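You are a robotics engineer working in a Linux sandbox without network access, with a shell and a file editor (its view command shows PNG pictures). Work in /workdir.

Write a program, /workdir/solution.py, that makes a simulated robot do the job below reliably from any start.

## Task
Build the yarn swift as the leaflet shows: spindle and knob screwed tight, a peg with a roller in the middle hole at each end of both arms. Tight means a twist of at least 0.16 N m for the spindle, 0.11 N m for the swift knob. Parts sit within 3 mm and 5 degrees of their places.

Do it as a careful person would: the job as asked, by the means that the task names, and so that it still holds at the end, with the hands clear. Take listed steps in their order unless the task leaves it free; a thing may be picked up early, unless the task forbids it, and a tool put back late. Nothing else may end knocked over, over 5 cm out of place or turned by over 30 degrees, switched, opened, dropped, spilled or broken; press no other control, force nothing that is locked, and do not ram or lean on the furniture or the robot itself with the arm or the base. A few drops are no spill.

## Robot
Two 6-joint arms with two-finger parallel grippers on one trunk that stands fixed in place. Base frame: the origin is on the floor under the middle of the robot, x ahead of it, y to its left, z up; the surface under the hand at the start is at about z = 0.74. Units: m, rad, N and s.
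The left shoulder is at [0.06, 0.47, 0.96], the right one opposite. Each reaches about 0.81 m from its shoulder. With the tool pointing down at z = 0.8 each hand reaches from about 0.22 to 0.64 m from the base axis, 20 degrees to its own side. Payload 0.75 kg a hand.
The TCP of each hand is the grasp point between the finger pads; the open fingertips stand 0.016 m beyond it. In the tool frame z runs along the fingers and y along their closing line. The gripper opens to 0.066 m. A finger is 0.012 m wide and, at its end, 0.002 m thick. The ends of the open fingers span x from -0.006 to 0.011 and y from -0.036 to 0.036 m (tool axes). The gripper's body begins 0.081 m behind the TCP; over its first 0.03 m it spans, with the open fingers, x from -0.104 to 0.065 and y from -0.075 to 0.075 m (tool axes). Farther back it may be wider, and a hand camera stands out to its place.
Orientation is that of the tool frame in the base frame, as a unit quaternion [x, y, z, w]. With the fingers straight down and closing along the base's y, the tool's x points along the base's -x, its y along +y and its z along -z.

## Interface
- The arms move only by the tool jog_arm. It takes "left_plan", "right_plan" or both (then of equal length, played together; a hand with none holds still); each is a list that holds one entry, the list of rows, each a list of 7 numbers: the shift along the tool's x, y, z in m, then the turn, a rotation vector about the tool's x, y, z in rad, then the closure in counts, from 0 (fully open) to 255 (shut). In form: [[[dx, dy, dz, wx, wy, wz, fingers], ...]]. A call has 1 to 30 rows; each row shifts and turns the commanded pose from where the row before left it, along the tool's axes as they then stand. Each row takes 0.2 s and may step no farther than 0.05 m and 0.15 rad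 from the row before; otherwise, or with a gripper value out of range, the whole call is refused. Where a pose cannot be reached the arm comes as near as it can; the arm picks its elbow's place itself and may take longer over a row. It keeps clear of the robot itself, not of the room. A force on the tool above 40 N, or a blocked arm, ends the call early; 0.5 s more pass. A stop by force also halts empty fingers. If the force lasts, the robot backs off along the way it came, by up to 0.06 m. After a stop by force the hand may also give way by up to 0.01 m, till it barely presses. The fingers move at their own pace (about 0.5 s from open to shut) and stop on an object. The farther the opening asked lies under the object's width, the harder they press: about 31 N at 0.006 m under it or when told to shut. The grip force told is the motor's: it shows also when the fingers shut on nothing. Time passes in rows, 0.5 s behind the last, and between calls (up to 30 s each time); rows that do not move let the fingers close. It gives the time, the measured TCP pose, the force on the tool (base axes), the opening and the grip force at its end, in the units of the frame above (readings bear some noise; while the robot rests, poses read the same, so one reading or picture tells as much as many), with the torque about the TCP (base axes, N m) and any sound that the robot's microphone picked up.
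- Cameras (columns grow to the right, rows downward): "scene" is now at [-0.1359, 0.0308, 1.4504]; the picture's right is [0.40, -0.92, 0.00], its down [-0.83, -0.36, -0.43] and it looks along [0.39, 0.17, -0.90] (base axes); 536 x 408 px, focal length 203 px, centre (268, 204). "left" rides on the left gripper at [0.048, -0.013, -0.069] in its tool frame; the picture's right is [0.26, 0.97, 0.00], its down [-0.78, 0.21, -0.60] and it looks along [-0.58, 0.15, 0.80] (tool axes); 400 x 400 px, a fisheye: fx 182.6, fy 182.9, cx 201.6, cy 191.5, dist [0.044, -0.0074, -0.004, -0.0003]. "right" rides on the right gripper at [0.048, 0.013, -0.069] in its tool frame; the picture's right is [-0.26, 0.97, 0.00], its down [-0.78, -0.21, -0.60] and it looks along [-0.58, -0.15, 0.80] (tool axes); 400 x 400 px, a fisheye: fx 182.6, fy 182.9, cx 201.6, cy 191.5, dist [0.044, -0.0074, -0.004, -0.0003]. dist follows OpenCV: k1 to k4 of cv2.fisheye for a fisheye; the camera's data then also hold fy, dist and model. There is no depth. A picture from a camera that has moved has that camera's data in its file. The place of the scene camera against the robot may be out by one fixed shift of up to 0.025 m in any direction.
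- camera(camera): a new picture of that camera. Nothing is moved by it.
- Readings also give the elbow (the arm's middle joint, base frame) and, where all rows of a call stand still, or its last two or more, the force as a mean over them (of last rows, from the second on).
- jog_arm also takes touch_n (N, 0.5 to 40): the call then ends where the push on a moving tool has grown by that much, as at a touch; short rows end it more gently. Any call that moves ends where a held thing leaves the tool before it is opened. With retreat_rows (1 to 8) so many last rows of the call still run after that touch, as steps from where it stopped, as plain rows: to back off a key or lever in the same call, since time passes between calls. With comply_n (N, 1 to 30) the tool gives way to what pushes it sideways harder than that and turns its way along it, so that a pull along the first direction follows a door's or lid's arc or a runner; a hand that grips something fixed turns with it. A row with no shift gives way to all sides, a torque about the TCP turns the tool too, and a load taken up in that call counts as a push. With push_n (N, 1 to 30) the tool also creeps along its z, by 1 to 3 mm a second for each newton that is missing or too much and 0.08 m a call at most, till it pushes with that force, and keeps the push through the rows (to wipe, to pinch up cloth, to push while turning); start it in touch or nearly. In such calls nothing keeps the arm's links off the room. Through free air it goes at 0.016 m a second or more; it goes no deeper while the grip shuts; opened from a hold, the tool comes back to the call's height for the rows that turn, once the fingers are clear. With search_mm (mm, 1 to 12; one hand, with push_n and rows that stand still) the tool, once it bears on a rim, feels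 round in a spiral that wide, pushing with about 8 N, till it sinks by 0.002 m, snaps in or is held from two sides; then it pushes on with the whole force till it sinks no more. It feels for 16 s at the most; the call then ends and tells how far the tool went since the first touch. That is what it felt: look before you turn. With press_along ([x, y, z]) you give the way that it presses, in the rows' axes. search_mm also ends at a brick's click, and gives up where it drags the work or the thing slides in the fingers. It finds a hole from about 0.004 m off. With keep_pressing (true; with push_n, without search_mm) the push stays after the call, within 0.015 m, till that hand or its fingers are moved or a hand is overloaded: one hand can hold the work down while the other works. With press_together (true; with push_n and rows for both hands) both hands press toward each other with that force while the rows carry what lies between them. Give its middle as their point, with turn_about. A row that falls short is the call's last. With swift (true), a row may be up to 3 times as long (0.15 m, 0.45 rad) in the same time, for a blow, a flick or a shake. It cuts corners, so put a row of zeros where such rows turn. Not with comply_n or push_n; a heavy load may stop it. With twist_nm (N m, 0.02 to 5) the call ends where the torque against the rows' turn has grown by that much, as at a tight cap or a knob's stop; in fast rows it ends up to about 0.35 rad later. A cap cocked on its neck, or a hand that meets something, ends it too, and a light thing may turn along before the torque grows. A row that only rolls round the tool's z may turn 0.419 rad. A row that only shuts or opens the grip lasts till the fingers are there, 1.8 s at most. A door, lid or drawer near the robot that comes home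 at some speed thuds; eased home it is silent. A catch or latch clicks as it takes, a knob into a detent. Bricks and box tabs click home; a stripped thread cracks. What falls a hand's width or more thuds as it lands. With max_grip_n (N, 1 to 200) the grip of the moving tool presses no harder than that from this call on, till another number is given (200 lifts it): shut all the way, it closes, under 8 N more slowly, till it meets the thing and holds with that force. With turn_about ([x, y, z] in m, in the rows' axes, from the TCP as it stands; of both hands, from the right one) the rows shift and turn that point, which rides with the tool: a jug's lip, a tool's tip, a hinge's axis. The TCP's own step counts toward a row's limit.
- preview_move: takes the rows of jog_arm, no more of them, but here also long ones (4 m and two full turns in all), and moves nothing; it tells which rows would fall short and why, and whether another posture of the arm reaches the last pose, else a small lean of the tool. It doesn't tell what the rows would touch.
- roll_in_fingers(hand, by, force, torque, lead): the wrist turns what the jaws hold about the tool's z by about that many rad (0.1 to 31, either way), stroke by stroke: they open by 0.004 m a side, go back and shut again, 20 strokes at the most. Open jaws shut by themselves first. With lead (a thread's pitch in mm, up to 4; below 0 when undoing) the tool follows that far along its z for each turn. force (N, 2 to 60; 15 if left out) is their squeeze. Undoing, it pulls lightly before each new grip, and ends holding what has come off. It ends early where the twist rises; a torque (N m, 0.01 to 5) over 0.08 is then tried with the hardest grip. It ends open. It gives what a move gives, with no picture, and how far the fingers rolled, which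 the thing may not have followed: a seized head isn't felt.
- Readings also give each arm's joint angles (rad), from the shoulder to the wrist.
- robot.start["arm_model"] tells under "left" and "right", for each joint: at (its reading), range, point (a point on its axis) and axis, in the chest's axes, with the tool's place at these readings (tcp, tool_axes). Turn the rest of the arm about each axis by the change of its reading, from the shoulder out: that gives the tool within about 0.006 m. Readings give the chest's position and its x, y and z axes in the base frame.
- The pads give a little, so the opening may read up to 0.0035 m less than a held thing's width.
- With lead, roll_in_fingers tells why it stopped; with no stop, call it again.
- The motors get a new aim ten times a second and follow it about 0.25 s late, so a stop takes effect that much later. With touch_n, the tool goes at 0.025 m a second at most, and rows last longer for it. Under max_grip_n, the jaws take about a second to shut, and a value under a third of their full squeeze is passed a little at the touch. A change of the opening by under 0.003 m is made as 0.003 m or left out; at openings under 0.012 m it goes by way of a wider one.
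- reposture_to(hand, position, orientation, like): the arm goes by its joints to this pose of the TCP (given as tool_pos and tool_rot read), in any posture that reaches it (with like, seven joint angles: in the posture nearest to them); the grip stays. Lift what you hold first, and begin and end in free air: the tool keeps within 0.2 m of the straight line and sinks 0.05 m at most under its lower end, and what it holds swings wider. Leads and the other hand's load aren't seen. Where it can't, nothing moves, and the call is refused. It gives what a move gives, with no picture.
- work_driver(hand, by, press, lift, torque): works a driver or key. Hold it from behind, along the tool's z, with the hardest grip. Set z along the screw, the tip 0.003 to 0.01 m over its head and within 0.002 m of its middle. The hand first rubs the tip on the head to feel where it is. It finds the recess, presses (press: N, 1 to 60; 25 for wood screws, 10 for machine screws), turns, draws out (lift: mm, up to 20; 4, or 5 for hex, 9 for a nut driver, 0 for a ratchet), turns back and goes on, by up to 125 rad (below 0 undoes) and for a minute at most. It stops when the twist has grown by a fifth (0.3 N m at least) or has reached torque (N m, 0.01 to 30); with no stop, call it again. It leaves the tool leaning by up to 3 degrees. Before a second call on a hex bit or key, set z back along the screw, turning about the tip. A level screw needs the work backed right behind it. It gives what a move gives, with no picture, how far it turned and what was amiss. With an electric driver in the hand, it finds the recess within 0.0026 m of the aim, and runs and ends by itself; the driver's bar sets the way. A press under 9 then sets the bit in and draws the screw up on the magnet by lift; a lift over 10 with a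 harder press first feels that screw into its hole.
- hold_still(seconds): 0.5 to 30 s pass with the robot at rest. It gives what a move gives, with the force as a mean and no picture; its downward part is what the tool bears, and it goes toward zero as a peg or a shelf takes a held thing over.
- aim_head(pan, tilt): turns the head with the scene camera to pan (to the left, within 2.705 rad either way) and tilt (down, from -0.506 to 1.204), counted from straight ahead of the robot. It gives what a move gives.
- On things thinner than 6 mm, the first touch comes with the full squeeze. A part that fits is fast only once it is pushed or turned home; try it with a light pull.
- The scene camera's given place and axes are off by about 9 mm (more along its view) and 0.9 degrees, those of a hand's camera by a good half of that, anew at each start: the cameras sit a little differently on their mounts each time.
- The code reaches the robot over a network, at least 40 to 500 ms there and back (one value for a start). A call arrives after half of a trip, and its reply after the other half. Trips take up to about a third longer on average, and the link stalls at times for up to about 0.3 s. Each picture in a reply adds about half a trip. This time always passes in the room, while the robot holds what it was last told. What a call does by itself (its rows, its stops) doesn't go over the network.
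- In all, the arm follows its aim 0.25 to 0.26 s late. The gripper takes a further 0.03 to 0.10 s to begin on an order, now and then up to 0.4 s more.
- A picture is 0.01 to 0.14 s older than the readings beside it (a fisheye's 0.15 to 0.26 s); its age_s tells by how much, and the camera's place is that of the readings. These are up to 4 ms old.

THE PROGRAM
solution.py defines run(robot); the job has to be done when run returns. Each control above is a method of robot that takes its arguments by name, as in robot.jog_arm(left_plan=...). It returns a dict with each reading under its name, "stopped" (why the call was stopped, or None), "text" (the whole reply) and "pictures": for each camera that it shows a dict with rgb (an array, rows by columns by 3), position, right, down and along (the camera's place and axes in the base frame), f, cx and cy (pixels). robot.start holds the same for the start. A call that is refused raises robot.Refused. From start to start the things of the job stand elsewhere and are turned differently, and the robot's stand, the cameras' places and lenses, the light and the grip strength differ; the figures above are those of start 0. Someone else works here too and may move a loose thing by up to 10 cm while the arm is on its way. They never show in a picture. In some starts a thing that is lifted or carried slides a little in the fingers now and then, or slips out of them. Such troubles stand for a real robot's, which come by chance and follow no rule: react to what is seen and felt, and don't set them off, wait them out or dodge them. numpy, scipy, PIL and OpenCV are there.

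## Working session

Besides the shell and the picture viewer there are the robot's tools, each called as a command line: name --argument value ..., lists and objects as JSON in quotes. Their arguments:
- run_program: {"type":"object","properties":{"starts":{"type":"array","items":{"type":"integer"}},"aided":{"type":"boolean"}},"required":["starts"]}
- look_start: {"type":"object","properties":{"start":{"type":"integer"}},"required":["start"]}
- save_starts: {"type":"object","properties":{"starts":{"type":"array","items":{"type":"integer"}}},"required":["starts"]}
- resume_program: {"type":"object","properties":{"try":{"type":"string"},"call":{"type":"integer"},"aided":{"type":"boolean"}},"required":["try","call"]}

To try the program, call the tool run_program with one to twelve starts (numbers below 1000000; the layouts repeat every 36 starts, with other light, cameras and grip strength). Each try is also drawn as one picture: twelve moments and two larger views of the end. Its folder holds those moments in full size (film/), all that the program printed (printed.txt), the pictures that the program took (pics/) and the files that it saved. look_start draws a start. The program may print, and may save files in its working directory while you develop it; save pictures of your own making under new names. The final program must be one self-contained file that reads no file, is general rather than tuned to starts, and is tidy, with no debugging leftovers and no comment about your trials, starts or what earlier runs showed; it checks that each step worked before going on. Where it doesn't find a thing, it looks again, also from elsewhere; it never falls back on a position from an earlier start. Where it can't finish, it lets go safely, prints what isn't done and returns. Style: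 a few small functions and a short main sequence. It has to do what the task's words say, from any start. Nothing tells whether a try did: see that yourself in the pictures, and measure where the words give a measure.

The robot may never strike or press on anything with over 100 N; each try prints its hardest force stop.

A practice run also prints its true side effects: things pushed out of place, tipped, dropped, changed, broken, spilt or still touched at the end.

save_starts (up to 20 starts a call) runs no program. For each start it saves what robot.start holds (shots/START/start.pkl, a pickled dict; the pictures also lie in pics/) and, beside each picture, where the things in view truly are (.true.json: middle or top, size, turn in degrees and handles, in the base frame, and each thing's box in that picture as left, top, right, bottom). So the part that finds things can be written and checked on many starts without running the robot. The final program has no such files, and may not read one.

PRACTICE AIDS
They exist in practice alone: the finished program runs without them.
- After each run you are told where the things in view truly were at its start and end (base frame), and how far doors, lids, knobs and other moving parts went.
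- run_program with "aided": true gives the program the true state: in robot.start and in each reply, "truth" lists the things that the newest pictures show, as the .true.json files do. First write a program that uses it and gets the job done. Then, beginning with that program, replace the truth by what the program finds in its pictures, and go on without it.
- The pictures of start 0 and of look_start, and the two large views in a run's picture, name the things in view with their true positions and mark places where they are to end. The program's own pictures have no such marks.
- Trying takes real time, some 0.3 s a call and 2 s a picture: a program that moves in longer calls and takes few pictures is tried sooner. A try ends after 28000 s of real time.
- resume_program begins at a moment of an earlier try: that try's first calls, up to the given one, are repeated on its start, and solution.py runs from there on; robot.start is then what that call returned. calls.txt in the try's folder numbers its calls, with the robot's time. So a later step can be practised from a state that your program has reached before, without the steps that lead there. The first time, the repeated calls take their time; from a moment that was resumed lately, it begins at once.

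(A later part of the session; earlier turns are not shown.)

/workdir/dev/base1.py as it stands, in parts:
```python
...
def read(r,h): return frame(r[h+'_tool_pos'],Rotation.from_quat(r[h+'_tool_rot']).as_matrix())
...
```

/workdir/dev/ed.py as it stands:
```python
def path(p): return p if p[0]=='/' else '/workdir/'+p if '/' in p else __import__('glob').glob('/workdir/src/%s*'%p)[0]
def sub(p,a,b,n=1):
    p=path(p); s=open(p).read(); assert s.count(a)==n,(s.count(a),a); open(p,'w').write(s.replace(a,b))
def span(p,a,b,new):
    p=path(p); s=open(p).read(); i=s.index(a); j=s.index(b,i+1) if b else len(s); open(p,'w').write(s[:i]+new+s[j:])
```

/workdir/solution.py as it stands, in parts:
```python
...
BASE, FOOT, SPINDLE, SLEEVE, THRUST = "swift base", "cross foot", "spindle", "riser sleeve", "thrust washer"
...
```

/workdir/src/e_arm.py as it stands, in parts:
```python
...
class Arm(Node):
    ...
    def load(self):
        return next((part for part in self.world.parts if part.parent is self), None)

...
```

```bash
cd /workdir && grep -n "part.handled" src/*.py | head -20 && cat dev/final.sh && wc -l src/*.py
```

```text
src/d_filter.py:183:            part.loose, part.missing = False, part.missing and part.handled and doubtful
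src/g_find.py:36:    looks = view.looks(colour) + [.6 * colour] * (part.kind == SPINDLE and part.handled)
src/g_find.py:68:    if part.kind == SPINDLE or part.handled and part.kind != RACK:
src/g_find.py:70:    if part.kind in (KNOB, PALE, RED) and part.handled:
src/g_find.py:118:    slack = .3 if part.kind in OBLONG or part.kind == SPINDLE and not part.handled else .4
src/g_find.py:119:    poses = sightings(view, part, unexplained(view, others, part.handled and part.kind), needed - slack)
src/g_find.py:122:    if part.handled and seat and seat.parent and not part.built_in:
src/g_find.py:126:    for pose in poses * part.handled:
src/g_find.py:146:        plain = part.shown > 15 or parent and not part.handled
src/g_find.py:152:            if part.found > .85 or not part.handled:
src/g_find.py:165:        doubtful = part.missing or part.shown > 25 and part.found < .6 and not part.handled
src/g_find.py:184:        if part.found > .5 and not (part.missing or part.handled):
src/h_skills.py:66:            part.handled |= bool(part.missing)  # it may have been knocked over
src/h_skills.py:264:    if part.kind in (*BARS, SLEEVE, THRUST, WASHER, KNOB) and part.handled and not part.parent:
src/h_skills.py:269:    part.handled = True
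src/h_skills.py:452:    part.handled = part.missing = True
#!/bin/bash
# final build: sources without dev lines
cd /workdir; cat src/*.py | grep -v '#dev$' > solution.py; python3 -c "import ast;ast.parse(open('solution.py').read())"; grep -nE '\b(say|DEV|note|checkpoint|mm|near_truth)\(' solution.py; wc solution.py
   107 src/a_geometry.py
   134 src/b_parts.py
   204 src/c_vision.py
   190 src/d_filter.py
   209 src/e_arm.py
   216 src/f_plan.py
   212 src/g_find.py
   519 src/h_skills.py
   275 src/i_work.py
   111 src/j_main.py
  2177 total
```

```bash
cd /workdir && cat src/g_find.py
```

```text
# ---------------------------------------------------------------- finding parts

STRIDE = 3 * MM  # of the maps in which parts are sought


def unexplained(view, bodies, strewn=None):
    """A mask of the pixels that show neither the robot nor one of these bodies.

    If a kind of part may be strewn on the wide ones, it takes in what has another hue or, for a peg, is narrow and bright.
    """
    pixels = np.mgrid[:400:2, :400:2].T.reshape(-1, 2) + .5
    _, owner, colour = cast(view, pixels, [*bodies, PLATE, *view.hands])
    seen = cv2.resize(view.image, (200, 200))
    ridges = cv2.dilate(cv2.morphologyEx(np.log(seen[..., 2] + .05), cv2.MORPH_TOPHAT, np.ones((5, 5))), np.ones((2, 2)))
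    odd = (norm(unit(seen.reshape(-1, 3)) - unit(view.looks(colour)), axis=2).min(0) > .12) | (ridges.ravel() > .15) & (strewn == PEG)
    wide = [number for number, body in enumerate(bodies) if strewn and body.kind in OBLONG]
    clear = view.inside(pixels) & ((owner < 0) | odd & np.isin(owner, wide))
    return cv2.resize(clear.reshape(200, 200).astype(np.float32), (400, 400))


def footprints(part, pose):
    """Masks, seen from above, of a part's first solid, of all of it and of a band around it."""
    half = int(norm(part.high - part.low) / 2 / STRIDE) + 6
    masks = np.zeros((len(part.solids), 2 * half + 1, 2 * half + 1), np.float32)
    for mask, solid in zip(masks, part.solids):
        corners = (apply(pose, solid.corners)[:, :2] * .95 / STRIDE + half).round().astype(np.int32)
        cv2.fillConvexPoly(mask, cv2.convexHull(corners), 1)
    whole = masks.max(0)
    return masks[0], whole, cv2.dilate(whole, disc(5 * CELL)) - cv2.dilate(whole, disc(2 * CELL))


def sightings(view, part, clear, needed):
    """Poses on the table, the likeliest first, where a patch of the part's colour has its size."""
    colour, bare = part.solids[0].colour[:3], bareness(view.image)
    hue_leeway = .07 + .25 * norm(unit(colour) - unit(np.ones(3)))
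    looks = view.looks(colour) + [.6 * colour] * (part.kind == SPINDLE and part.handled)
    coloured = np.max([resemblance(view.image, look, hue_leeway, .48) for look in looks], 0)
    uneven = cv2.morphologyEx(np.log(view.image.mean(2) + .05), cv2.MORPH_GRADIENT, np.ones((3, 3)))
    layers = np.dstack([coloured, 1 - bare * np.interp(uneven, (.08, .2), (1, 0)), bare]) * clear[..., None]
    layers[..., 1:] += .5 - .5 * clear[..., None]
    ground = view.camera.pose[:2, 3] + STRIDE * np.mgrid[-150:151, -150:151].T
    near = norm(ground - view.camera.pose[:2, 3], axis=2) < .3
    poses = []
    for lying, yaws in postures(part):
        top = apply(resting(part, np.zeros(2), 0., lying), part.solids[0].corners)[:, 2].max() - lying % 2 * part.high[1]
        maps, found = view.sample(view.project(np.dstack([ground, np.full(near.shape, top)])), layers), []
        maps[..., 0] *= part.world.is_table(ground)
        for yaw in yaws:
            masks = footprints(part, resting(part, np.zeros(2), yaw, lying))
            if maps[..., 0].sum() < .5 * masks[0].sum():
                break
            score = near * np.prod([cv2.filter2D(maps[..., k], -1, mask / mask.sum()) for k, mask in enumerate(masks)], 0)
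            for _ in range(2):
                spot = ground.reshape(-1, 2)[score.argmax()]
                found.append((score.max(), resting(part, spot, yaw, lying)))
                score[norm(ground - spot, axis=2) < .03] = 0
        found.sort(key=lambda sighting: -sighting[0])
        DEV.scores = [round(float(s), 2) for s, _ in found[:3]]  #dev
        poses += [pose for score, pose in found[:3] if score > needed]
    return poses


def postures(part):
    """The ways in which a part can rest: upright, on its side or upside down, with the headings that look different."""
    yaws = heading(part.pose[:3, 0]) + np.arange(-88, 90, 4) * DEG if part.kind in OBLONG else [0.]
    if part.kind not in (SPINDLE, PEG):
        yield 0, yaws
    if part.kind == SPINDLE or part.handled and part.kind != RACK:
        yield 1, np.arange(0, 360, 4 if part.kind in BARS else 15) * DEG
    if part.kind in (KNOB, PALE, RED) and part.handled:
        yield 2, yaws


def distinctness(view, part, others):
    """How far (0 to 1) the picture has the part's colours within its outline and bare table around it."""
    corners = view.project(apply(part.pose, lattice(part.low, part.high, .05))).round().astype(int)
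    (left, top), (right, bottom) = (corners.min(0) - 8).clip(0, 390), (corners.max(0) + 8).clip(10, 400)
    pixels = np.mgrid[left:right, top:bottom].T
    _, owner, colour = cast(view, np.vstack(pixels), [part, *others, PLATE, *view.hands])
    owner = np.where(view.inside(pixels), owner.reshape(pixels.shape[:2]), 99)
    seen, own = view.sample(pixels), (owner == 0).astype(np.uint8)
    core = cv2.distanceTransform(own, cv2.DIST_L2, 3).clip(1, 2) - 1
    band = (cv2.distanceTransform(1 - own, cv2.DIST_L2, 3) < 6) & (owner != 0)
    open_ = band & (cv2.distanceTransform((owner < 0).astype(np.uint8), cv2.DIST_L2, 3) > 2)
    hidden = band & (owner > len(others)) & (part.kind not in OBLONG)
    alike = norm(unit(seen) - unit(view.looks(colour.reshape(seen.shape))), axis=3).min(0) < .14
    within = (core * alike * (1 - resemblance(seen, np.full(3, .9), .04, .3))).sum() / (core.sum() + 1)
    around = ((bareness(seen) * open_).sum() + 20) / (open_.sum() + .5 * hidden.sum() + 20)
    DEV.shares = np.round([within, around], 2).tolist()  #dev
    return min(within, around)


def free_holes(rack, parts):
    """The places in the peg block in which none of these parts stands."""
    return [at(4, 0, x) for x in RACK_HOLES
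            if all(norm(gap(rack.pose @ at(4, 0, x), part.pose)[:3]) > .01 for part in parts if part is not rack)]


def propped(part, pose, eye, relief):
    """Lets a part sink along the line of sight toward a pose, tipping lengthwise, until it rests on other things."""
    centre, length = apply(pose, (part.low + part.high) / 2), pose[:3, np.argmax(part.high - part.low)]
    points = apply(pose, np.vstack([solid.edges[::5, 0] for solid in part.solids] + [solid.corners for solid in part.solids])) - centre
    points = np.vstack([points, np.linspace(points, points[::-1], 6).reshape(-1, 3)[::7] * (part.kind in (SPINDLE, PEG))])
    tips = rot(np.outer(np.sinh(np.linspace(-4.3, 4.3, 41)) * DEG, unit(np.cross(length, Z))))
    rest = pose
    for height in np.arange(.11, 0, -.002):
        middle = centre + (eye - centre) * height / (eye - centre)[2]
        room = relief.room(apply(frame(middle, tips), points), 0)
        if room.max() < -MM:
            return rest
        rest = frame(middle, tips[room.argmax()]) @ frame(-centre) @ pose
    return None


def whereabouts(view, part, others, needed):
    """Where a part may be, and how surely: on the table, about its seat, propped on other parts, or in the block."""
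    world, seat = part.world, part.seat
    slack = .3 if part.kind in OBLONG or part.kind == SPINDLE and not part.handled else .4
    poses = sightings(view, part, unexplained(view, others, part.handled and part.kind), needed - slack)
    for pose in poses:
        yield None, pose, ON_TABLE * 4 if pose[2, 2] > .7 or part.kind in BARS else spread(4, 4, 4, 4, 4, 8)
    if part.handled and seat and seat.parent and not part.built_in:
        for share, lean in ((0, 3), (.45, 3), (.9, 14)):
            yield seat.parent, seat.over(seat.pose, share * seat.entry), spread(1, 1, 6, lean, lean, 3)
    relief = Relief(world, but=world.known(but=others))
    for pose in poses * part.handled:
        if (pose := propped(part, pose, view.camera.pose[:3, 3], relief)) is not None:
            yield None, pose, spread(4, 4, 4, 8, 8, 6)
    rack = world.all(RACK)[0]
    if part.kind in (PEG, SPINDLE) and rack.shown and not rack.missing:
        for hole in free_holes(rack, others):
            yield rack, rack.pose @ hole, spread(.2, .2, .2, .7, .7, 0)


def spot(view, part, needed):
    """Seeks a part in the picture, and takes the place at which its outline and colours fit best, if well enough."""
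    world, merit = part.world, needed - .15 * (part.kind in OBLONG)
    others = [other for other in world.known(but=part.family()) if not other.missing]
    best = before = world.memory()
    for parent, pose, doubt in whereabouts(view, part, others, needed):
        part.put(parent, pose, doubt)
        if parent is None:
            part.tie_to(view.camera)
        DEV.shares = None  #dev
        fits = part in world.fit(view, [part], merit)
        plain = part.shown > 15 or parent and not part.handled
        confirmed = fits and plain and (parent or distinctness(view, part, others) > needed)
        if fits: say('SPOT', part.kind, DEV.scores, part.shown, part.found, (part.centre / MM).round(), DEV.shares, confirmed)  #dev
        if confirmed:
            for member in part.family():
                member.missing = part.kind == RACK and member is not part
            if part.found > .85 or not part.handled:
                return
            best, merit = world.memory(), part.found + .05
        world.recall(before)
    world.recall(best)


LOOKALIKES = {KNOB: OBLONG, SPINDLE: (ROLLER, RACK), PEG: (RACK, PALE)}


def spot_missing(view, world, needed):
    """Seeks the parts that are missing or fit badly, the large ones first, but none while one that looks like it is missing."""
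    for part in sorted(world.parts, key=lambda part: -np.prod(part.high - part.low) * (part.kind not in LOOKALIKES)):
        doubtful = part.missing or part.shown > 25 and part.found < .6 and not part.handled
        if doubtful and not any(other.missing and other.kind in LOOKALIKES.get(part.kind, ()) for other in world.parts):
            spot(view, part, needed)


def notch_votes(view, part, rival):
    """How much better the edges about a bar's notch fit the picture than those of a rival body in its place."""
    votes = 0.
    for sign, body in ((1, part), (-1, rival)):
        edges = outline(view, [Body(body.solids, body.pose)], part.world.known(but=[part]))
        edges = edges[abs(edges["local"][:, 0]) < .02]
        if len(edges):
            votes += sign * edges["weight"] @ (match(view, edges, edges["pixel"], 1)[1] - .5)
    return votes


def tell_apart(view, pair):
    """Weighs which of two bars of one length has its notch up, and swaps their names if need be."""
    for part, other in (pair, pair[::-1]):
        if part.found > .5 and not (part.missing or part.handled):
            part.votes += notch_votes(view, part, Body(other.solids, part.pose))
    say('VOTES', [round(float(part.votes)) for part in pair], pair[0].kind)  #dev
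    if pair[0].votes + pair[1].votes < 0 and not any(part.parent for part in pair):
        for part, kind in zip(pair, [part.kind for part in pair[::-1]]):
            part.kind, part.solids, part.votes = kind, SHAPES[kind], -part.votes


def map_table(view, world):
    """Notes where the table is bare; what else stands on it counts as high, and the wide leaflet as a steep ramp."""
    ground = np.dstack([CORNER + CELL * np.mgrid[:GRID[1], :GRID[0]].T, np.full(GRID, TABLE)])
    near = norm(ground - view.camera.pose[:3, 3], axis=2) < .6
    world.bare += near * view.sample(view.project(ground), bareness(view.image) * unexplained(view, []))
    bare = cv2.morphologyEx((world.bare > .9).astype(np.uint8), cv2.MORPH_OPEN, disc(8 * MM))
    bare |= cv2.dilate((heights_of(world.known()) > TABLE + MM).astype(np.uint8), disc(8 * MM))
    bare = cv2.morphologyEx(bare, cv2.MORPH_CLOSE, disc(.02))
    rim = max(cv2.findContours(bare, cv2.RETR_EXTERNAL, cv2.CHAIN_APPROX_SIMPLE)[0], key=cv2.contourArea)
    table = cv2.fillConvexPoly(np.zeros_like(bare), cv2.convexHull(rim), 1)
    standing = cv2.morphologyEx(table & ~bare, cv2.MORPH_OPEN, disc(.02)) * (ground[..., 0] > .4)
    narrow = cv2.distanceTransform(standing, cv2.DIST_L2, 5) * CELL < .07
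    leaflet = (standing > 0) & (cv2.distanceTransform(narrow.astype(np.uint8), cv2.DIST_L2, 5) * CELL < .11)
    heights = .2 * standing
    if leaflet.any():
        depths = ground[leaflet] @ (rot(np.outer(np.arange(-45, 46) * DEG, Z)) @ X).T
        depths -= depths.min(0)
        heights[leaflet] = (.02 + 2.2 * depths[:, depths.mean(0).argmin()]).clip(0, .31)
    world.backdrop = (TABLE + heights + 2 * MM * (1 - (table & bare))).astype(np.float32)
```

```bash
cd /workdir && cat /tmp/t10.py | head -70; ls /tmp/t*.py | tail -5; python3 -c "
import pickle
for k in (0,1):
    d=pickle.load(open(f'/tmp/sp{k}.pkl','rb')); print(len(d), d[:2])
"
```

```text
import pickle,collections
R=sum([pickle.load(open('/tmp/sp%d.pkl'%i,'rb')) for i in (0,1)],[])
runs=sorted({r[0] for r in R}); print(len(runs))
for dark in (False,True):
  for need in (.7,.62,.55):
    for smin in (15,20):
      for best in (0,1):
        acc={}
        for d,n,dk,s,shown,found,dist,shiny,ok in R:
            if dk==dark and s>need-.3 and found>need and dist>need and shown>smin and ((d,n) not in acc or best and found>acc[d,n][1]+.05): acc[d,n]=(ok,found)
        good=collections.Counter(d for (d,n),v in acc.items() if v[0])
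        print(dark,need,smin,best,'right',sum(good.values()),'wrong',sum(not v[0] for v in acc.values()),'runs with 0/1 views',sum(good[d]==0 for d in runs),sum(good[d]==1 for d in runs))
for r in R:
    if not r[-1] and r[5]>.62 and r[6]>.62 and r[4]>15: print([round(float(x),2) if not isinstance(x,str) else x for x in r])
/tmp/t5.py
/tmp/t6.py
/tmp/t7.py
/tmp/t8.py
/tmp/t9.py
492 [('060_start3601', 29, False, 0.43, np.float64(30.08739120471592), np.float64(0.6344333176335414), np.float64(0.814192493426196), np.float64(0.0), np.False_), ('060_start3601', 29, False, 0.41, np.float64(26.167127584907632), np.float64(0.5897020906288181), np.float64(0.7098712039444203), np.float64(0.0), np.False_)]
474 [('060_start3604', 27, True, 0.32, np.float64(27.115716750943328), np.float64(0.6671131793103686), np.float64(0.6476698930655738), np.float64(0.0), np.False_), ('060_start3604', 27, True, 0.32, np.float64(23.278657107207998), np.float64(0.918032355027761), np.float64(0.6968559697551955), np.float64(0.0), np.False_)]
```

```bash
cd /workdir && mkdir -p old/ctx15 && cp src/*.py old/ctx15/ && python3 - <<'E'
exec(open('dev/ed.py').read())
sub('g_',"[.6 * colour] * (part.kind == SPINDLE and part.handled)","[.6 * colour] * (part.kind == SPINDLE)")
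E
bash dev/final.sh && cp solution.py old/final_065.py && python3 -m pyflakes solution.py 2>&1 | head; python3 -c "import solution"; grep -n "DEV\|truth" solution.py | head
```

```text
  2139  13242 103775 solution.py
python3.13: No module named pyflakes
```

run_program --starts '[6012,6015,6018,6021,6024,6027,6030,6033,6036,6039,6042,6045]'

```text
start 6012: the program ran to its end; ended at 2166 s after 1168 calls; force stops 0; side effects: none; picture: runs/065_start6012/film.png
truly, at the start (base frame, m): swift base middle [0.488, 0.389, 0.75], turned 161.0 degrees; cross foot middle [0.429, 0.539, 0.75], turned -8.0 degrees; riser sleeve middle [0.276, 0.362, 0.75], turned -16.0 degrees; thrust washer middle [0.237, 0.238, 0.744], turned -136.0 degrees; pale arm middle [0.457, 0.647, 0.75], turned -5.0 degrees; red arm middle [0.419, 0.777, 0.75], turned 171.0 degrees; top washer middle [0.506, 0.222, 0.744], turned 160.0 degrees; wooden peg middle [0.562, -0.016, 0.786], turned -105.0 degrees; yarn roller middle [0.253, 0.155, 0.765], turned -132.0 degrees; wooden peg middle [0.55, -0.06, 0.786], turned -105.0 degrees; yarn roller middle [0.266, 0.085, 0.765], turned -78.0 degrees; wooden peg middle [0.538, -0.103, 0.786], turned -105.0 degrees; yarn roller middle [0.268, -0.064, 0.765], turned -75.0 degrees; wooden peg middle [0.526, -0.147, 0.786], turned -105.0 degrees; yarn roller middle [0.306, -0.125, 0.765], turned 14.0 degrees; spindle middle [0.455, 0.046, 0.751], turned -1.0 degrees
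truly, at the end (base frame, m): swift base middle [0.418, 0.178, 0.75], turned 68.0 degrees; cross foot middle [0.418, 0.178, 0.75], turned -22.0 degrees; riser sleeve middle [0.419, 0.178, 0.786], turned -40.0 degrees; thrust washer middle [0.418, 0.179, 0.8], turned 7.0 degrees; pale arm middle [0.419, 0.179, 0.814], turned -114.0 degrees; red arm middle [0.419, 0.179, 0.814], turned 155.0 degrees; top washer middle [0.419, 0.178, 0.828], turned -51.0 degrees; wooden peg middle [0.357, 0.042, 0.851], turned 156.0 degrees; yarn roller middle [0.357, 0.042, 0.849], turned 95.0 degrees; wooden peg middle [0.554, 0.114, 0.851], turned 20.0 degrees; yarn roller middle [0.554, 0.114, 0.849], turned 45.0 degrees; yarn roller middle [0.284, 0.243, 0.849], turned -146.0 degrees; wooden peg middle [0.284, 0.243, 0.851], turned -168.0 degrees; yarn roller middle [0.48, 0.315, 0.849], turned -177.0 degrees; spindle middle [0.418, 0.178, 0.794], turned 125.0 degrees; swift knob middle [0.418, 0.178, 0.844], turned 105.0 degrees

start 6015: the program ran to its end; ended at 2158 s after 1265 calls; force stops 0; side effects: none; picture: runs/065_start6015/film.png
truly, at the start (base frame, m): swift base middle [0.278, 0.27, 0.75], turned 77.0 degrees; cross foot middle [0.482, 0.277, 0.75], turned 65.0 degrees; riser sleeve middle [0.339, -0.23, 0.75], turned 134.0 degrees; thrust washer middle [0.381, -0.307, 0.744], turned 164.0 degrees; pale arm middle [0.428, 0.495, 0.75], turned 9.0 degrees; red arm middle [0.395, 0.664, 0.75], turned 8.0 degrees; top washer middle [0.418, -0.24, 0.744], turned 38.0 degrees; wooden peg middle [0.505, -0.009, 0.786], turned -83.0 degrees; yarn roller middle [0.4, 0.098, 0.765], turned -104.0 degrees; wooden peg middle [0.51,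 -0.053, 0.786], turned -83.0 degrees; yarn roller middle [0.34, -0.038, 0.765], turned -106.0 degrees; wooden peg middle [0.515, -0.098, 0.786], turned -83.0 degrees; yarn roller middle [0.372, -0.107, 0.765], turned -66.0 degrees; wooden peg middle [0.52, -0.143, 0.786], turned -83.0 degrees; yarn roller middle [0.312, -0.116, 0.765], turned -79.0 degrees; spindle middle [0.417, -0.006, 0.751], turned 162.0 degrees
truly, at the end (base frame, m): swift base middle [0.381, 0.217, 0.75], turned -120.0 degrees; cross foot middle [0.381, 0.217, 0.75], turned 150.0 degrees; thrust washer middle [0.381, 0.217, 0.8], turned 105.0 degrees; pale arm middle [0.381, 0.218, 0.814], turned -122.0 degrees; red arm middle [0.381, 0.218, 0.814], turned -33.0 degrees; top washer middle [0.381, 0.218, 0.828], turned 178.0 degrees; wooden peg middle [0.302, 0.09, 0.851], turned -18.0 degrees; yarn roller middle [0.302, 0.09, 0.849], turned -46.0 degrees; wooden peg middle [0.508, 0.136, 0.851], turned 57.0 degrees; yarn roller middle [0.255, 0.298, 0.849], turned 179.0 degrees; yarn roller middle [0.46, 0.346, 0.849], turned 141.0 degrees; yarn roller middle [0.508, 0.136, 0.849], turned 52.0 degrees; spindle middle [0.381, 0.217, 0.794], turned 166.0 degrees; swift knob middle [0.381, 0.217, 0.844], turned -114.0 degrees; peg block middle [0.506, -0.057, 0.751], turned -83.0 degrees

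start 6018: the program ran to its end; ended at 2704 s after 1440 calls; force stops 0; side effects: none; picture: runs/065_start6018/film.png
truly, at the start (base frame, m): swift base middle [0.451, 0.187, 0.75], turned 179.0 degrees; cross foot middle [0.4, 0.39, 0.75], turned 159.0 degrees; riser sleeve middle [0.26, 0.1, 0.75], turned -47.0 degrees; thrust washer middle [0.386, 0.257, 0.744], turned -148.0 degrees; pale arm middle [0.417, 0.596, 0.75], turned 2.0 degrees; red arm middle [0.355, 0.739, 0.75], turned 0.0 degrees; top washer middle [0.376, -0.252, 0.744], turned -104.0 degrees; wooden peg middle [0.495, -0.015, 0.786], turned -54.0 degrees; yarn roller middle [0.227, 0.001, 0.765], turned -3.0 degrees; wooden peg middle [0.521, -0.052, 0.786], turned -54.0 degrees; yarn roller middle [0.35, 0.012, 0.765], turned -100.0 degrees; wooden peg middle [0.547, -0.089, 0.786], turned -54.0 degrees; yarn roller middle [0.318, -0.056, 0.765], turned -51.0 degrees; wooden peg middle [0.573, -0.125, 0.786], turned -54.0 degrees; yarn roller middle [0.238, -0.089, 0.765], turned -90.0 degrees; spindle middle [0.503, 0.054, 0.751], turned 34.0 degrees
truly, at the end (base frame, m): swift base middle [0.399, 0.208, 0.75], turned 68.0 degrees; cross foot middle [0.399, 0.208, 0.75], turned 159.0 degrees; thrust washer middle [0.399, 0.208, 0.8], turned -164.0 degrees; pale arm middle [0.399, 0.208, 0.814], turned -114.0 degrees; red arm middle [0.398, 0.208, 0.814], turned -25.0 degrees; top washer middle [0.398, 0.208, 0.828], turned 4.0 degrees; wooden peg middle [0.337, 0.072, 0.851], turned -32.0 degrees; yarn roller middle [0.337, 0.072, 0.849], turned -58.0 degrees; wooden peg middle [0.535, 0.145, 0.851], turned 54.0 degrees; yarn roller middle [0.535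, 0.145, 0.849], turned -48.0 degrees; yarn roller middle [0.261, 0.271, 0.849], turned -167.0 degrees; yarn roller middle [0.46, 0.346, 0.849], turned 126.0 degrees; spindle middle [0.399, 0.208, 0.794], turned 169.0 degrees; swift knob middle [0.399, 0.208, 0.844], turned -121.0 degrees; peg block middle [0.519, -0.057, 0.751], turned -54.0 degrees; succulent middle [0.694, 0.792, 0.792], turned -75.0 degrees

start 6021: the program ran to its end; ended at 2145 s after 1276 calls; force stops 0; side effects: none; picture: runs/065_start6021/film.png
truly, at the start (base frame, m): swift base middle [0.369, 0.156, 0.75], turned 104.0 degrees; cross foot middle [0.498, 0.216, 0.75], turned 84.0 degrees; riser sleeve middle [0.275, -0.249, 0.75], turned -178.0 degrees; thrust washer middle [0.338, -0.2, 0.744], turned -49.0 degrees; pale arm middle [0.566, 0.436, 0.75], turned -1.0 degrees; red arm middle [0.509, 0.606, 0.75], turned -174.0 degrees; top washer middle [0.675, -0.198, 0.744], turned -23.0 degrees; wooden peg middle [0.531, -0.113, 0.786], turned -90.0 degrees; yarn roller middle [0.381, -0.035, 0.765], turned -157.0 degrees; wooden peg middle [0.531, -0.158, 0.786], turned -90.0 degrees; yarn roller middle [0.515, -0.008, 0.765], turned -84.0 degrees; wooden peg middle [0.531, -0.203, 0.786], turned -90.0 degrees; yarn roller middle [0.422, -0.203, 0.765], turned -109.0 degrees; wooden peg middle [0.531, -0.248, 0.786], turned -90.0 degrees; yarn roller middle [0.456, -0.297, 0.765], turned -65.0 degrees; spindle middle [0.532, -0.068, 0.796], turned -90.0 degrees
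truly, at the end (base frame, m): swift base middle [0.398, 0.165, 0.75], turned 74.0 degrees; cross foot middle [0.398, 0.166, 0.75], turned 164.0 degrees; pale arm middle [0.398, 0.166, 0.814], turned -106.0 degrees; red arm middle [0.398, 0.166, 0.814], turned 164.0 degrees; wooden peg middle [0.357, 0.022, 0.851], turned -74.0 degrees; yarn roller middle [0.543, 0.123, 0.849], turned -121.0 degrees; yarn roller middle [0.357, 0.022, 0.849], turned -84.0 degrees; wooden peg middle [0.439, 0.309, 0.851], turned 151.0 degrees; yarn roller middle [0.254, 0.209, 0.849], turned -140.0 degrees; wooden peg middle [0.254, 0.209, 0.851], turned -171.0 degrees; yarn roller middle [0.439, 0.309, 0.849], turned 128.0 degrees; swift knob middle [0.398, 0.165, 0.844], turned -178.0 degrees; peg block middle [0.528, -0.163, 0.751], turned -90.0 degrees

start 6024: the program ran to its end; ended at 2121 s after 1268 calls; force stops 0; side effects: none; picture: runs/065_start6024/film.png
truly, at the start (base frame, m): swift base middle [0.376, 0.285, 0.75], turned -85.0 degrees; cross foot middle [0.404, 0.483, 0.75], turned 13.0 degrees; riser sleeve middle [0.518, 0.115, 0.75], turned -108.0 degrees; thrust washer middle [0.252, 0.244, 0.744], turned -118.0 degrees; pale arm middle [0.311, 0.669, 0.75], turned 10.0 degrees; red arm middle [0.317, 0.793, 0.75], turned -180.0 degrees; top washer middle [0.378, 0.02, 0.744], turned 131.0 degrees; wooden peg middle [0.484, 0.009, 0.786], turned -84.0 degrees; yarn roller middle [0.328, 0.129, 0.765], turned -64.0 degrees; wooden peg middle [0.489, -0.036, 0.786], turned -84.0 degrees; yarn roller middle [0.257, 0.05, 0.765], turned -92.0 degrees; wooden peg middle [0.494, -0.081, 0.786], turned -84.0 degrees; yarn roller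 middle [0.366, -0.074, 0.765], turned -95.0 degrees; wooden peg middle [0.499, -0.125, 0.786], turned -84.0 degrees; yarn roller middle [0.347, -0.149, 0.765], turned -78.0 degrees; spindle middle [0.588, 0.079, 0.751], turned -5.0 degrees
truly, at the end (base frame, m): swift base middle [0.384, 0.23, 0.75], turned -99.0 degrees; cross foot middle [0.384, 0.23, 0.75], turned -9.0 degrees; riser sleeve middle [0.384, 0.231, 0.786], turned -108.0 degrees; thrust washer middle [0.384, 0.231, 0.8], turned 27.0 degrees; pale arm middle [0.384, 0.231, 0.814], turned -101.0 degrees; red arm middle [0.384, 0.231, 0.814], turned 170.0 degrees; top washer middle [0.384, 0.23, 0.828], turned 0.0 degrees; wooden peg middle [0.356, 0.084, 0.851], turned -73.0 degrees; yarn roller middle [0.357, 0.084, 0.849], turned -104.0 degrees; wooden peg middle [0.532, 0.206, 0.851], turned 51.0 degrees; yarn roller middle [0.237, 0.256, 0.849], turned -161.0 degrees; yarn roller middle [0.412, 0.378, 0.849], turned 91.0 degrees; yarn roller middle [0.532, 0.205, 0.849], turned 63.0 degrees; spindle middle [0.384, 0.23, 0.794], turned -67.0 degrees; swift knob middle [0.384, 0.23, 0.844], turned -158.0 degrees; yarn swift leaflet middle [0.682, 0.436, 0.873], turned -87.0 degrees

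start 6027: the program ran to its end; ended at 2299 s after 1292 calls; force stops 0; side effects: none; picture: runs/065_start6027/film.png
truly, at the start (base frame, m): swift base middle [0.396, 0.202, 0.75], turned -77.0 degrees; cross foot middle [0.535, 0.148, 0.75], turned 110.0 degrees; riser sleeve middle [0.488, -0.016, 0.75], turned -66.0 degrees; thrust washer middle [0.414, -0.318, 0.744], turned -29.0 degrees; pale arm middle [0.497, 0.459, 0.75], turned -5.0 degrees; red arm middle [0.572, 0.625, 0.75], turned -10.0 degrees; top washer middle [0.648, -0.202, 0.744], turned 149.0 degrees; wooden peg middle [0.514, -0.166, 0.786], turned -97.0 degrees; yarn roller middle [0.287, -0.034, 0.765], turned -80.0 degrees; wooden peg middle [0.509, -0.211, 0.786], turned -97.0 degrees; yarn roller middle [0.347, -0.114, 0.765], turned -83.0 degrees; wooden peg middle [0.504, -0.256, 0.786], turned -97.0 degrees; yarn roller middle [0.367, -0.183, 0.765], turned -71.0 degrees; wooden peg middle [0.499, -0.3, 0.786], turned -97.0 degrees; yarn roller middle [0.246, -0.2, 0.765], turned -91.0 degrees; spindle middle [0.442, -0.099, 0.751], turned 136.0 degrees
truly, at the end (base frame, m): swift base middle [0.417, 0.123, 0.75], turned -106.0 degrees; cross foot middle [0.417, 0.123, 0.75], turned -15.0 degrees; pale arm middle [0.417, 0.123, 0.814], turned -105.0 degrees; red arm middle [0.417, 0.123, 0.814], turned -16.0 degrees; wooden peg middle [0.377, -0.021, 0.851], turned -82.0 degrees; yarn roller middle [0.272, 0.165, 0.849], turned 178.0 degrees; yarn roller middle [0.377, -0.022, 0.849], turned -66.0 degrees; wooden peg middle [0.457, 0.268, 0.851], turned 122.0 degrees; yarn roller middle [0.457, 0.269, 0.849], turned 111.0 degrees; wooden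 peg middle [0.273, 0.165, 0.851], turned -168.0 degrees; yarn roller middle [0.562, 0.082, 0.849], turned -2.0 degrees; swift knob middle [0.417, 0.123, 0.844], turned 106.0 degrees; peg block middle [0.502, -0.216, 0.751], turned -98.0 degrees

start 6030: the program ran to its end; ended at 2151 s after 1297 calls; force stops 0; side effects: none; picture: runs/065_start6030/film.png
truly, at the start (base frame, m): swift base middle [0.588, 0.13, 0.75], turned -86.0 degrees; cross foot middle [0.43, 0.39, 0.75], turned 58.0 degrees; riser sleeve middle [0.472, 0.181, 0.75], turned 33.0 degrees; thrust washer middle [0.399, 0.142, 0.744], turned -107.0 degrees; pale arm middle [0.592, 0.545, 0.75], turned 178.0 degrees; red arm middle [0.494, 0.632, 0.75], turned -4.0 degrees; top washer middle [0.315, -0.123, 0.744], turned 154.0 degrees; wooden peg middle [0.601, -0.118, 0.786], turned -108.0 degrees; yarn roller middle [0.448, -0.036, 0.765], turned -94.0 degrees; wooden peg middle [0.587, -0.161, 0.786], turned -108.0 degrees; yarn roller middle [0.352, -0.073, 0.765], turned -109.0 degrees; wooden peg middle [0.573, -0.203, 0.786], turned -108.0 degrees; yarn roller middle [0.424, -0.089, 0.765], turned -131.0 degrees; wooden peg middle [0.559, -0.246, 0.786], turned -108.0 degrees; yarn roller middle [0.306, -0.238, 0.765], turned -105.0 degrees; spindle middle [0.615, -0.075, 0.796], turned -108.0 degrees
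truly, at the end (base frame, m): swift base middle [0.395, 0.132, 0.75], turned 71.0 degrees; cross foot middle [0.395, 0.132, 0.75], turned -19.0 degrees; pale arm middle [0.395, 0.132, 0.814], turned 70.0 degrees; red arm middle [0.395, 0.132, 0.814], turned -20.0 degrees; wooden peg middle [0.345, -0.009, 0.851], turned -110.0 degrees; yarn roller middle [0.536, 0.081, 0.849], turned -10.0 degrees; yarn roller middle [0.345, -0.009, 0.849], turned -146.0 degrees; wooden peg middle [0.445, 0.272, 0.851], turned 97.0 degrees; yarn roller middle [0.446, 0.272, 0.849], turned 59.0 degrees; wooden peg middle [0.254, 0.183, 0.851], turned -169.0 degrees; yarn roller middle [0.254, 0.182, 0.849], turned 171.0 degrees; swift knob middle [0.395, 0.132, 0.844], turned 73.0 degrees; peg block middle [0.582, -0.165, 0.751], turned -110.0 degrees

start 6033: the program ran to its end; ended at 2101 s after 1149 calls; force stops 0; side effects: none; picture: runs/065_start6033/film.png
truly, at the start (base frame, m): swift base middle [0.436, 0.273, 0.75], turned 20.0 degrees; cross foot middle [0.369, 0.42, 0.75], turned 24.0 degrees; riser sleeve middle [0.371, 0.155, 0.75], turned 53.0 degrees; thrust washer middle [0.493, -0.202, 0.744], turned 44.0 degrees; pale arm middle [0.454, 0.547, 0.75], turned 11.0 degrees; red arm middle [0.43, 0.724, 0.75], turned -28.0 degrees; top washer middle [0.49, 0.041, 0.744], turned -139.0 degrees; wooden peg middle [0.575, 0.034, 0.786], turned -85.0 degrees; yarn roller middle [0.312, 0.134, 0.765], turned -125.0 degrees; wooden peg middle [0.579, -0.011, 0.786], turned -85.0 degrees; yarn roller middle [0.366, 0.01, 0.765], turned -79.0 degrees; wooden peg middle [0.583, -0.055, 0.786], turned -85.0 degrees; yarn roller middle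 [0.264, -0.07, 0.765], turned -103.0 degrees; wooden peg middle [0.587, -0.1, 0.786], turned -85.0 degrees; yarn roller middle [0.362, -0.11, 0.765], turned -75.0 degrees; spindle middle [0.571, 0.079, 0.796], turned -85.0 degrees
truly, at the end (base frame, m): swift base middle [0.449, 0.241, 0.75], turned -106.0 degrees; cross foot middle [0.449, 0.241, 0.75], turned -15.0 degrees; thrust washer middle [0.449, 0.241, 0.8], turned 18.0 degrees; pale arm middle [0.449, 0.241, 0.814], turned -108.0 degrees; red arm middle [0.449, 0.241, 0.814], turned -18.0 degrees; top washer middle [0.449, 0.241, 0.828], turned 81.0 degrees; wooden peg middle [0.403, 0.098, 0.851], turned -111.0 degrees; yarn roller middle [0.592, 0.193, 0.849], turned -9.0 degrees; wooden peg middle [0.591, 0.193, 0.851], turned -31.0 degrees; yarn roller middle [0.403, 0.098, 0.849], turned -142.0 degrees; yarn roller middle [0.307, 0.289, 0.849], turned -160.0 degrees; yarn roller middle [0.494, 0.384, 0.849], turned 118.0 degrees; spindle middle [0.449, 0.241, 0.794], turned -46.0 degrees; swift knob middle [0.449, 0.241, 0.844], turned -89.0 degrees; succulent middle [0.75, 0.784, 0.792], turned -74.0 degrees

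start 6036: the program ran to its end; ended at 2172 s after 1303 calls; force stops 0; side effects: none; picture: runs/065_start6036/film.png
truly, at the start (base frame, m): swift base middle [0.246, 0.205, 0.75], turned -90.0 degrees; cross foot middle [0.483, 0.25, 0.75], turned -53.0 degrees; riser sleeve middle [0.314, 0.082, 0.75], turned 45.0 degrees; thrust washer middle [0.514, 0.016, 0.744], turned -56.0 degrees; pale arm middle [0.401, 0.422, 0.75], turned 6.0 degrees; red arm middle [0.358, 0.594, 0.75], turned -26.0 degrees; top washer middle [0.232, -0.156, 0.744], turned -4.0 degrees; wooden peg middle [0.506, -0.173, 0.786], turned -66.0 degrees; yarn roller middle [0.406, -0.066, 0.765], turned -90.0 degrees; wooden peg middle [0.525, -0.214, 0.786], turned -66.0 degrees; yarn roller middle [0.341, -0.074, 0.765], turned -64.0 degrees; wooden peg middle [0.543, -0.255, 0.786], turned -66.0 degrees; yarn roller middle [0.376, -0.167, 0.765], turned -125.0 degrees; wooden peg middle [0.561, -0.296, 0.786], turned -66.0 degrees; yarn roller middle [0.256, -0.302, 0.765], turned -120.0 degrees; spindle middle [0.519, -0.104, 0.751], turned 166.0 degrees
truly, at the end (base frame, m): swift base middle [0.395, 0.143, 0.75], turned 85.0 degrees; cross foot middle [0.395, 0.143, 0.75], turned -4.0 degrees; pale arm middle [0.395, 0.143, 0.814], turned -96.0 degrees; red arm middle [0.395, 0.143, 0.814], turned -6.0 degrees; wooden peg middle [0.38, -0.007, 0.851], turned -49.0 degrees; yarn roller middle [0.545, 0.125, 0.849], turned -68.0 degrees; yarn roller middle [0.411, 0.293, 0.849], turned 136.0 degrees; wooden peg middle [0.411, 0.293, 0.851], turned 173.0 degrees; yarn roller middle [0.246, 0.16, 0.849], turned 153.0 degrees; wooden peg middle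 [0.247, 0.16, 0.851], turned -116.0 degrees; yarn roller middle [0.38, -0.007, 0.849], turned -8.0 degrees; swift knob middle [0.395, 0.143, 0.844], turned 73.0 degrees; peg block middle [0.519, -0.218, 0.751], turned -67.0 degrees

start 6039: the program ran to its end; ended at 2366 s after 1179 calls; force stops 0; side effects: none; picture: runs/065_start6039/film.png
truly, at the start (base frame, m): swift base middle [0.47, 0.175, 0.75], turned 81.0 degrees; cross foot middle [0.269, 0.114, 0.75], turned -82.0 degrees; riser sleeve middle [0.432, -0.232, 0.75], turned 150.0 degrees; thrust washer middle [0.251, -0.07, 0.744], turned -94.0 degrees; pale arm middle [0.402, 0.371, 0.75], turned -168.0 degrees; red arm middle [0.44, 0.526, 0.75], turned 22.0 degrees; top washer middle [0.405, -0.059, 0.744], turned -71.0 degrees; wooden peg middle [0.611, -0.112, 0.786], turned -73.0 degrees; yarn roller middle [0.524, -0.107, 0.765], turned -81.0 degrees; wooden peg middle [0.624, -0.155, 0.786], turned -73.0 degrees; yarn roller middle [0.393, -0.128, 0.765], turned -74.0 degrees; wooden peg middle [0.638, -0.198, 0.786], turned -73.0 degrees; yarn roller middle [0.337, -0.224, 0.765], turned -78.0 degrees; wooden peg middle [0.651, -0.241, 0.786], turned -73.0 degrees; yarn roller middle [0.441, -0.301, 0.765], turned -80.0 degrees; spindle middle [0.597, -0.069, 0.796], turned -73.0 degrees
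truly, at the end (base frame, m): swift base middle [0.421, 0.133, 0.75], turned 52.0 degrees; cross foot middle [0.421, 0.133, 0.75], turned -37.0 degrees; pale arm middle [0.421, 0.133, 0.814], turned 50.0 degrees; red arm middle [0.421, 0.133, 0.814], turned -40.0 degrees; wooden peg middle [0.325, 0.018, 0.851], turned -39.0 degrees; yarn roller middle [0.324, 0.018, 0.849], turned -61.0 degrees; yarn roller middle [0.306, 0.23, 0.849], turned -138.0 degrees; yarn roller middle [0.535, 0.037, 0.849], turned 32.0 degrees; wooden peg middle [0.306, 0.23, 0.851], turned -123.0 degrees; yarn roller middle [0.518, 0.247, 0.849], turned 137.0 degrees; spindle middle [0.421, 0.133, 0.794], turned -25.0 degrees; swift knob middle [0.421, 0.133, 0.844], turned 90.0 degrees; peg block middle [0.623, -0.156, 0.751], turned -73.0 degrees; succulent middle [0.751, 0.676, 0.792], turned -74.0 degrees

start 6042: the program ran to its end; ended at 548 s after 295 calls; force stops 0; side effects: swift spindle is still touched; picture: runs/065_start6042/film.png
truly, at the start (base frame, m): swift base middle [0.455, 0.369, 0.75], turned -145.0 degrees; cross foot middle [0.408, 0.51, 0.75], turned 2.0 degrees; riser sleeve middle [0.271, -0.136, 0.75], turned -62.0 degrees; thrust washer middle [0.428, 0.218, 0.744], turned -23.0 degrees; pale arm middle [0.451, 0.605, 0.75], turned 0.0 degrees; red arm middle [0.449, 0.719, 0.75], turned 161.0 degrees; top washer middle [0.452, -0.225, 0.744], turned 36.0 degrees; wooden peg middle [0.461, 0.07, 0.786], turned -93.0 degrees; yarn roller middle [0.221, 0.071, 0.765], turned -123.0 degrees; wooden peg middle [0.459, 0.025, 0.786], turned -93.0 degrees; yarn roller middle [0.325, 0.079, 0.765], turned -124.0 degrees;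 wooden peg middle [0.457, -0.02, 0.786], turned -93.0 degrees; yarn roller middle [0.384, 0.014, 0.765], turned -80.0 degrees; wooden peg middle [0.455, -0.065, 0.786], turned -93.0 degrees; yarn roller middle [0.314, -0.053, 0.765], turned -179.0 degrees; spindle middle [0.514, 0.038, 0.751], turned -169.0 degrees
truly, at the end (base frame, m): swift base middle [0.474, 0.111, 0.797], turned -146.0 degrees; cross foot middle [0.474, 0.111, 0.797], turned -62.0 degrees; riser sleeve middle [0.271, -0.136, 0.75], turned -62.0 degrees; thrust washer middle [0.431, 0.438, 0.744], turned 22.0 degrees; pale arm middle [0.451, 0.605, 0.75], turned 0.0 degrees; red arm middle [0.449, 0.719, 0.75], turned 161.0 degrees; top washer middle [0.452, -0.225, 0.744], turned 36.0 degrees; wooden peg middle [0.462, 0.069, 0.786], turned -103.0 degrees; yarn roller middle [0.221, 0.071, 0.765], turned -123.0 degrees; wooden peg middle [0.46, 0.024, 0.786], turned -75.0 degrees; yarn roller middle [0.325, 0.079, 0.765], turned -124.0 degrees; wooden peg middle [0.458, -0.021, 0.786], turned -75.0 degrees; yarn roller middle [0.383, 0.011, 0.765], turned -80.0 degrees; wooden peg middle [0.455, -0.066, 0.786], turned -75.0 degrees; yarn roller middle [0.314, -0.053, 0.765], turned -179.0 degrees; spindle middle [0.452, 0.119, 0.84], turned 169.0 degrees
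Stopped: the spindle is not where it was thought to be. Not done: screw in the spindle; put on the sleeve, the washers and the arms; screw on the knob; press in the pegs; put the rollers on the pegs

start 6045: the program ran to its end; ended at 2217 s after 1258 calls; force stops 0; side effects: none; picture: runs/065_start6045/film.png
truly, at the start (base frame, m): swift base middle [0.585, 0.337, 0.75], turned -37.0 degrees; cross foot middle [0.406, 0.474, 0.75], turned 81.0 degrees; riser sleeve middle [0.483, -0.009, 0.75], turned -67.0 degrees; thrust washer middle [0.341, 0.242, 0.744], turned -84.0 degrees; pale arm middle [0.599, 0.647, 0.75], turned -2.0 degrees; red arm middle [0.574, 0.808, 0.75], turned 176.0 degrees; top washer middle [0.317, -0.124, 0.744], turned 151.0 degrees; wooden peg middle [0.574, 0.018, 0.786], turned -91.0 degrees; yarn roller middle [0.392, 0.162, 0.765], turned -24.0 degrees; wooden peg middle [0.573, -0.027, 0.786], turned -91.0 degrees; yarn roller middle [0.551, 0.131, 0.765], turned -77.0 degrees; wooden peg middle [0.571, -0.072, 0.786], turned -91.0 degrees; yarn roller middle [0.39, -0.091, 0.765], turned -87.0 degrees; wooden peg middle [0.57, -0.117, 0.786], turned -91.0 degrees; yarn roller middle [0.353, 0.014, 0.765], turned -133.0 degrees; spindle middle [0.642, 0.174, 0.751], turned 108.0 degrees
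truly, at the end (base frame, m): swift base middle [0.392, 0.16, 0.75], turned -134.0 degrees; cross foot middle [0.392, 0.16, 0.75], turned -42.0 degrees; riser sleeve middle [0.392, 0.16, 0.786], turned -48.0 degrees; thrust washer middle [0.392, 0.16, 0.8], turned -93.0 degrees; pale arm middle [0.392, 0.16, 0.814], turned -135.0 degrees; red arm middle [0.392, 0.16, 0.814], turned -46.0 degrees; top washer middle [0.392, 0.16, 0.828], turned -152.0 degrees; wooden peg middle [0.286, 0.055, 0.851], turned 179.0 degrees; yarn roller middle [0.499, 0.266, 0.849], turned 127.0 degrees; yarn roller middle [0.286, 0.055, 0.849], turned -64.0 degrees; yarn roller middle [0.288, 0.268, 0.849], turned -164.0 degrees; yarn roller middle [0.497, 0.053, 0.849], turned -60.0 degrees; spindle middle [0.392, 0.16, 0.794], turned 157.0 degrees; swift knob middle [0.392, 0.16, 0.844], turned -11.0 degrees; peg block middle [0.572, -0.029, 0.751], turned -92.0 degrees
```

```bash
cd /workdir && for d in runs/065_*; do echo $d $(grep -c reposture_to $d/calls.txt) "$(cat $d/printed.txt | cut -c1-150)"; done; ls runs/065_start6042/pics/*.png | wc -l; tail -n 110 runs/065_start6042/calls.txt | cut -c1-130 | grep -v camera | tail -70
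```

```text
runs/065_start6012 3 
runs/065_start6015 2 
runs/065_start6018 2 
runs/065_start6021 2 
runs/065_start6024 2 
runs/065_start6027 2 
runs/065_start6030 2 
runs/065_start6033 2 
runs/065_start6036 2 
runs/065_start6039 2 
runs/065_start6042 3 Stopped: the spindle is not where it was thought to be. Not done: screw in the spindle; put on the sleeve, the washers and the arms; screw on the knob
runs/065_start6045 2 
102
187 341.1 s jog_arm
189 342.5 s jog_arm
190 343.7 s jog_arm
191 349.1 s jog_arm
192 354.5 s jog_arm
193 359.9 s jog_arm
194 361.9 s jog_arm
196 366.3 s jog_arm
198 370.8 s jog_arm
200 373.3 s jog_arm
202 375.2 s hold_still
203 376.6 s jog_arm
204 381.6 s jog_arm
206 386.5 s jog_arm
208 391.6 s jog_arm
210 393.5 s hold_still
211 394.9 s jog_arm
212 396.9 s jog_arm
214 401.7 s jog_arm
216 406.8 s jog_arm
218 408.7 s hold_still
219 410.1 s jog_arm
220 417.1 s jog_arm
222 420.7 s jog_arm
224 424.3 s jog_arm
226 426.6 s hold_still
227 428.0 s jog_arm
228 430.7 s jog_arm
230 434.6 s jog_arm
232 438.2 s jog_arm
234 440.4 s hold_still
235 441.8 s jog_arm
236 444.6 s jog_arm
238 448.5 s jog_arm
240 452.1 s jog_arm
242 454.3 s hold_still
243 455.6 s jog_arm
244 458.5 s jog_arm
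246 462.4 s jog_arm
248 466.0 s jog_arm
250 468.2 s hold_still
251 469.9 s jog_arm
252 472.9 s jog_arm
254 476.9 s jog_arm
256 480.5 s jog_arm
258 482.7 s hold_still
259 484.1 s jog_arm
260 487.1 s jog_arm
262 491.0 s jog_arm
264 494.6 s jog_arm
266 496.8 s hold_still
267 498.2 s jog_arm
268 501.0 s jog_arm
270 504.9 s jog_arm
272 508.5 s jog_arm
274 512.5 s jog_arm
276 516.5 s jog_arm
278 520.1 s jog_arm
280 522.3 s hold_still
281 523.7 s jog_arm
282 526.5 s jog_arm
284 530.3 s jog_arm
286 533.9 s jog_arm
288 536.1 s hold_still
289 537.5 s jog_arm
290 540.3 s jog_arm
292 544.0 s jog_arm
294 547.6 s jog_arm
```

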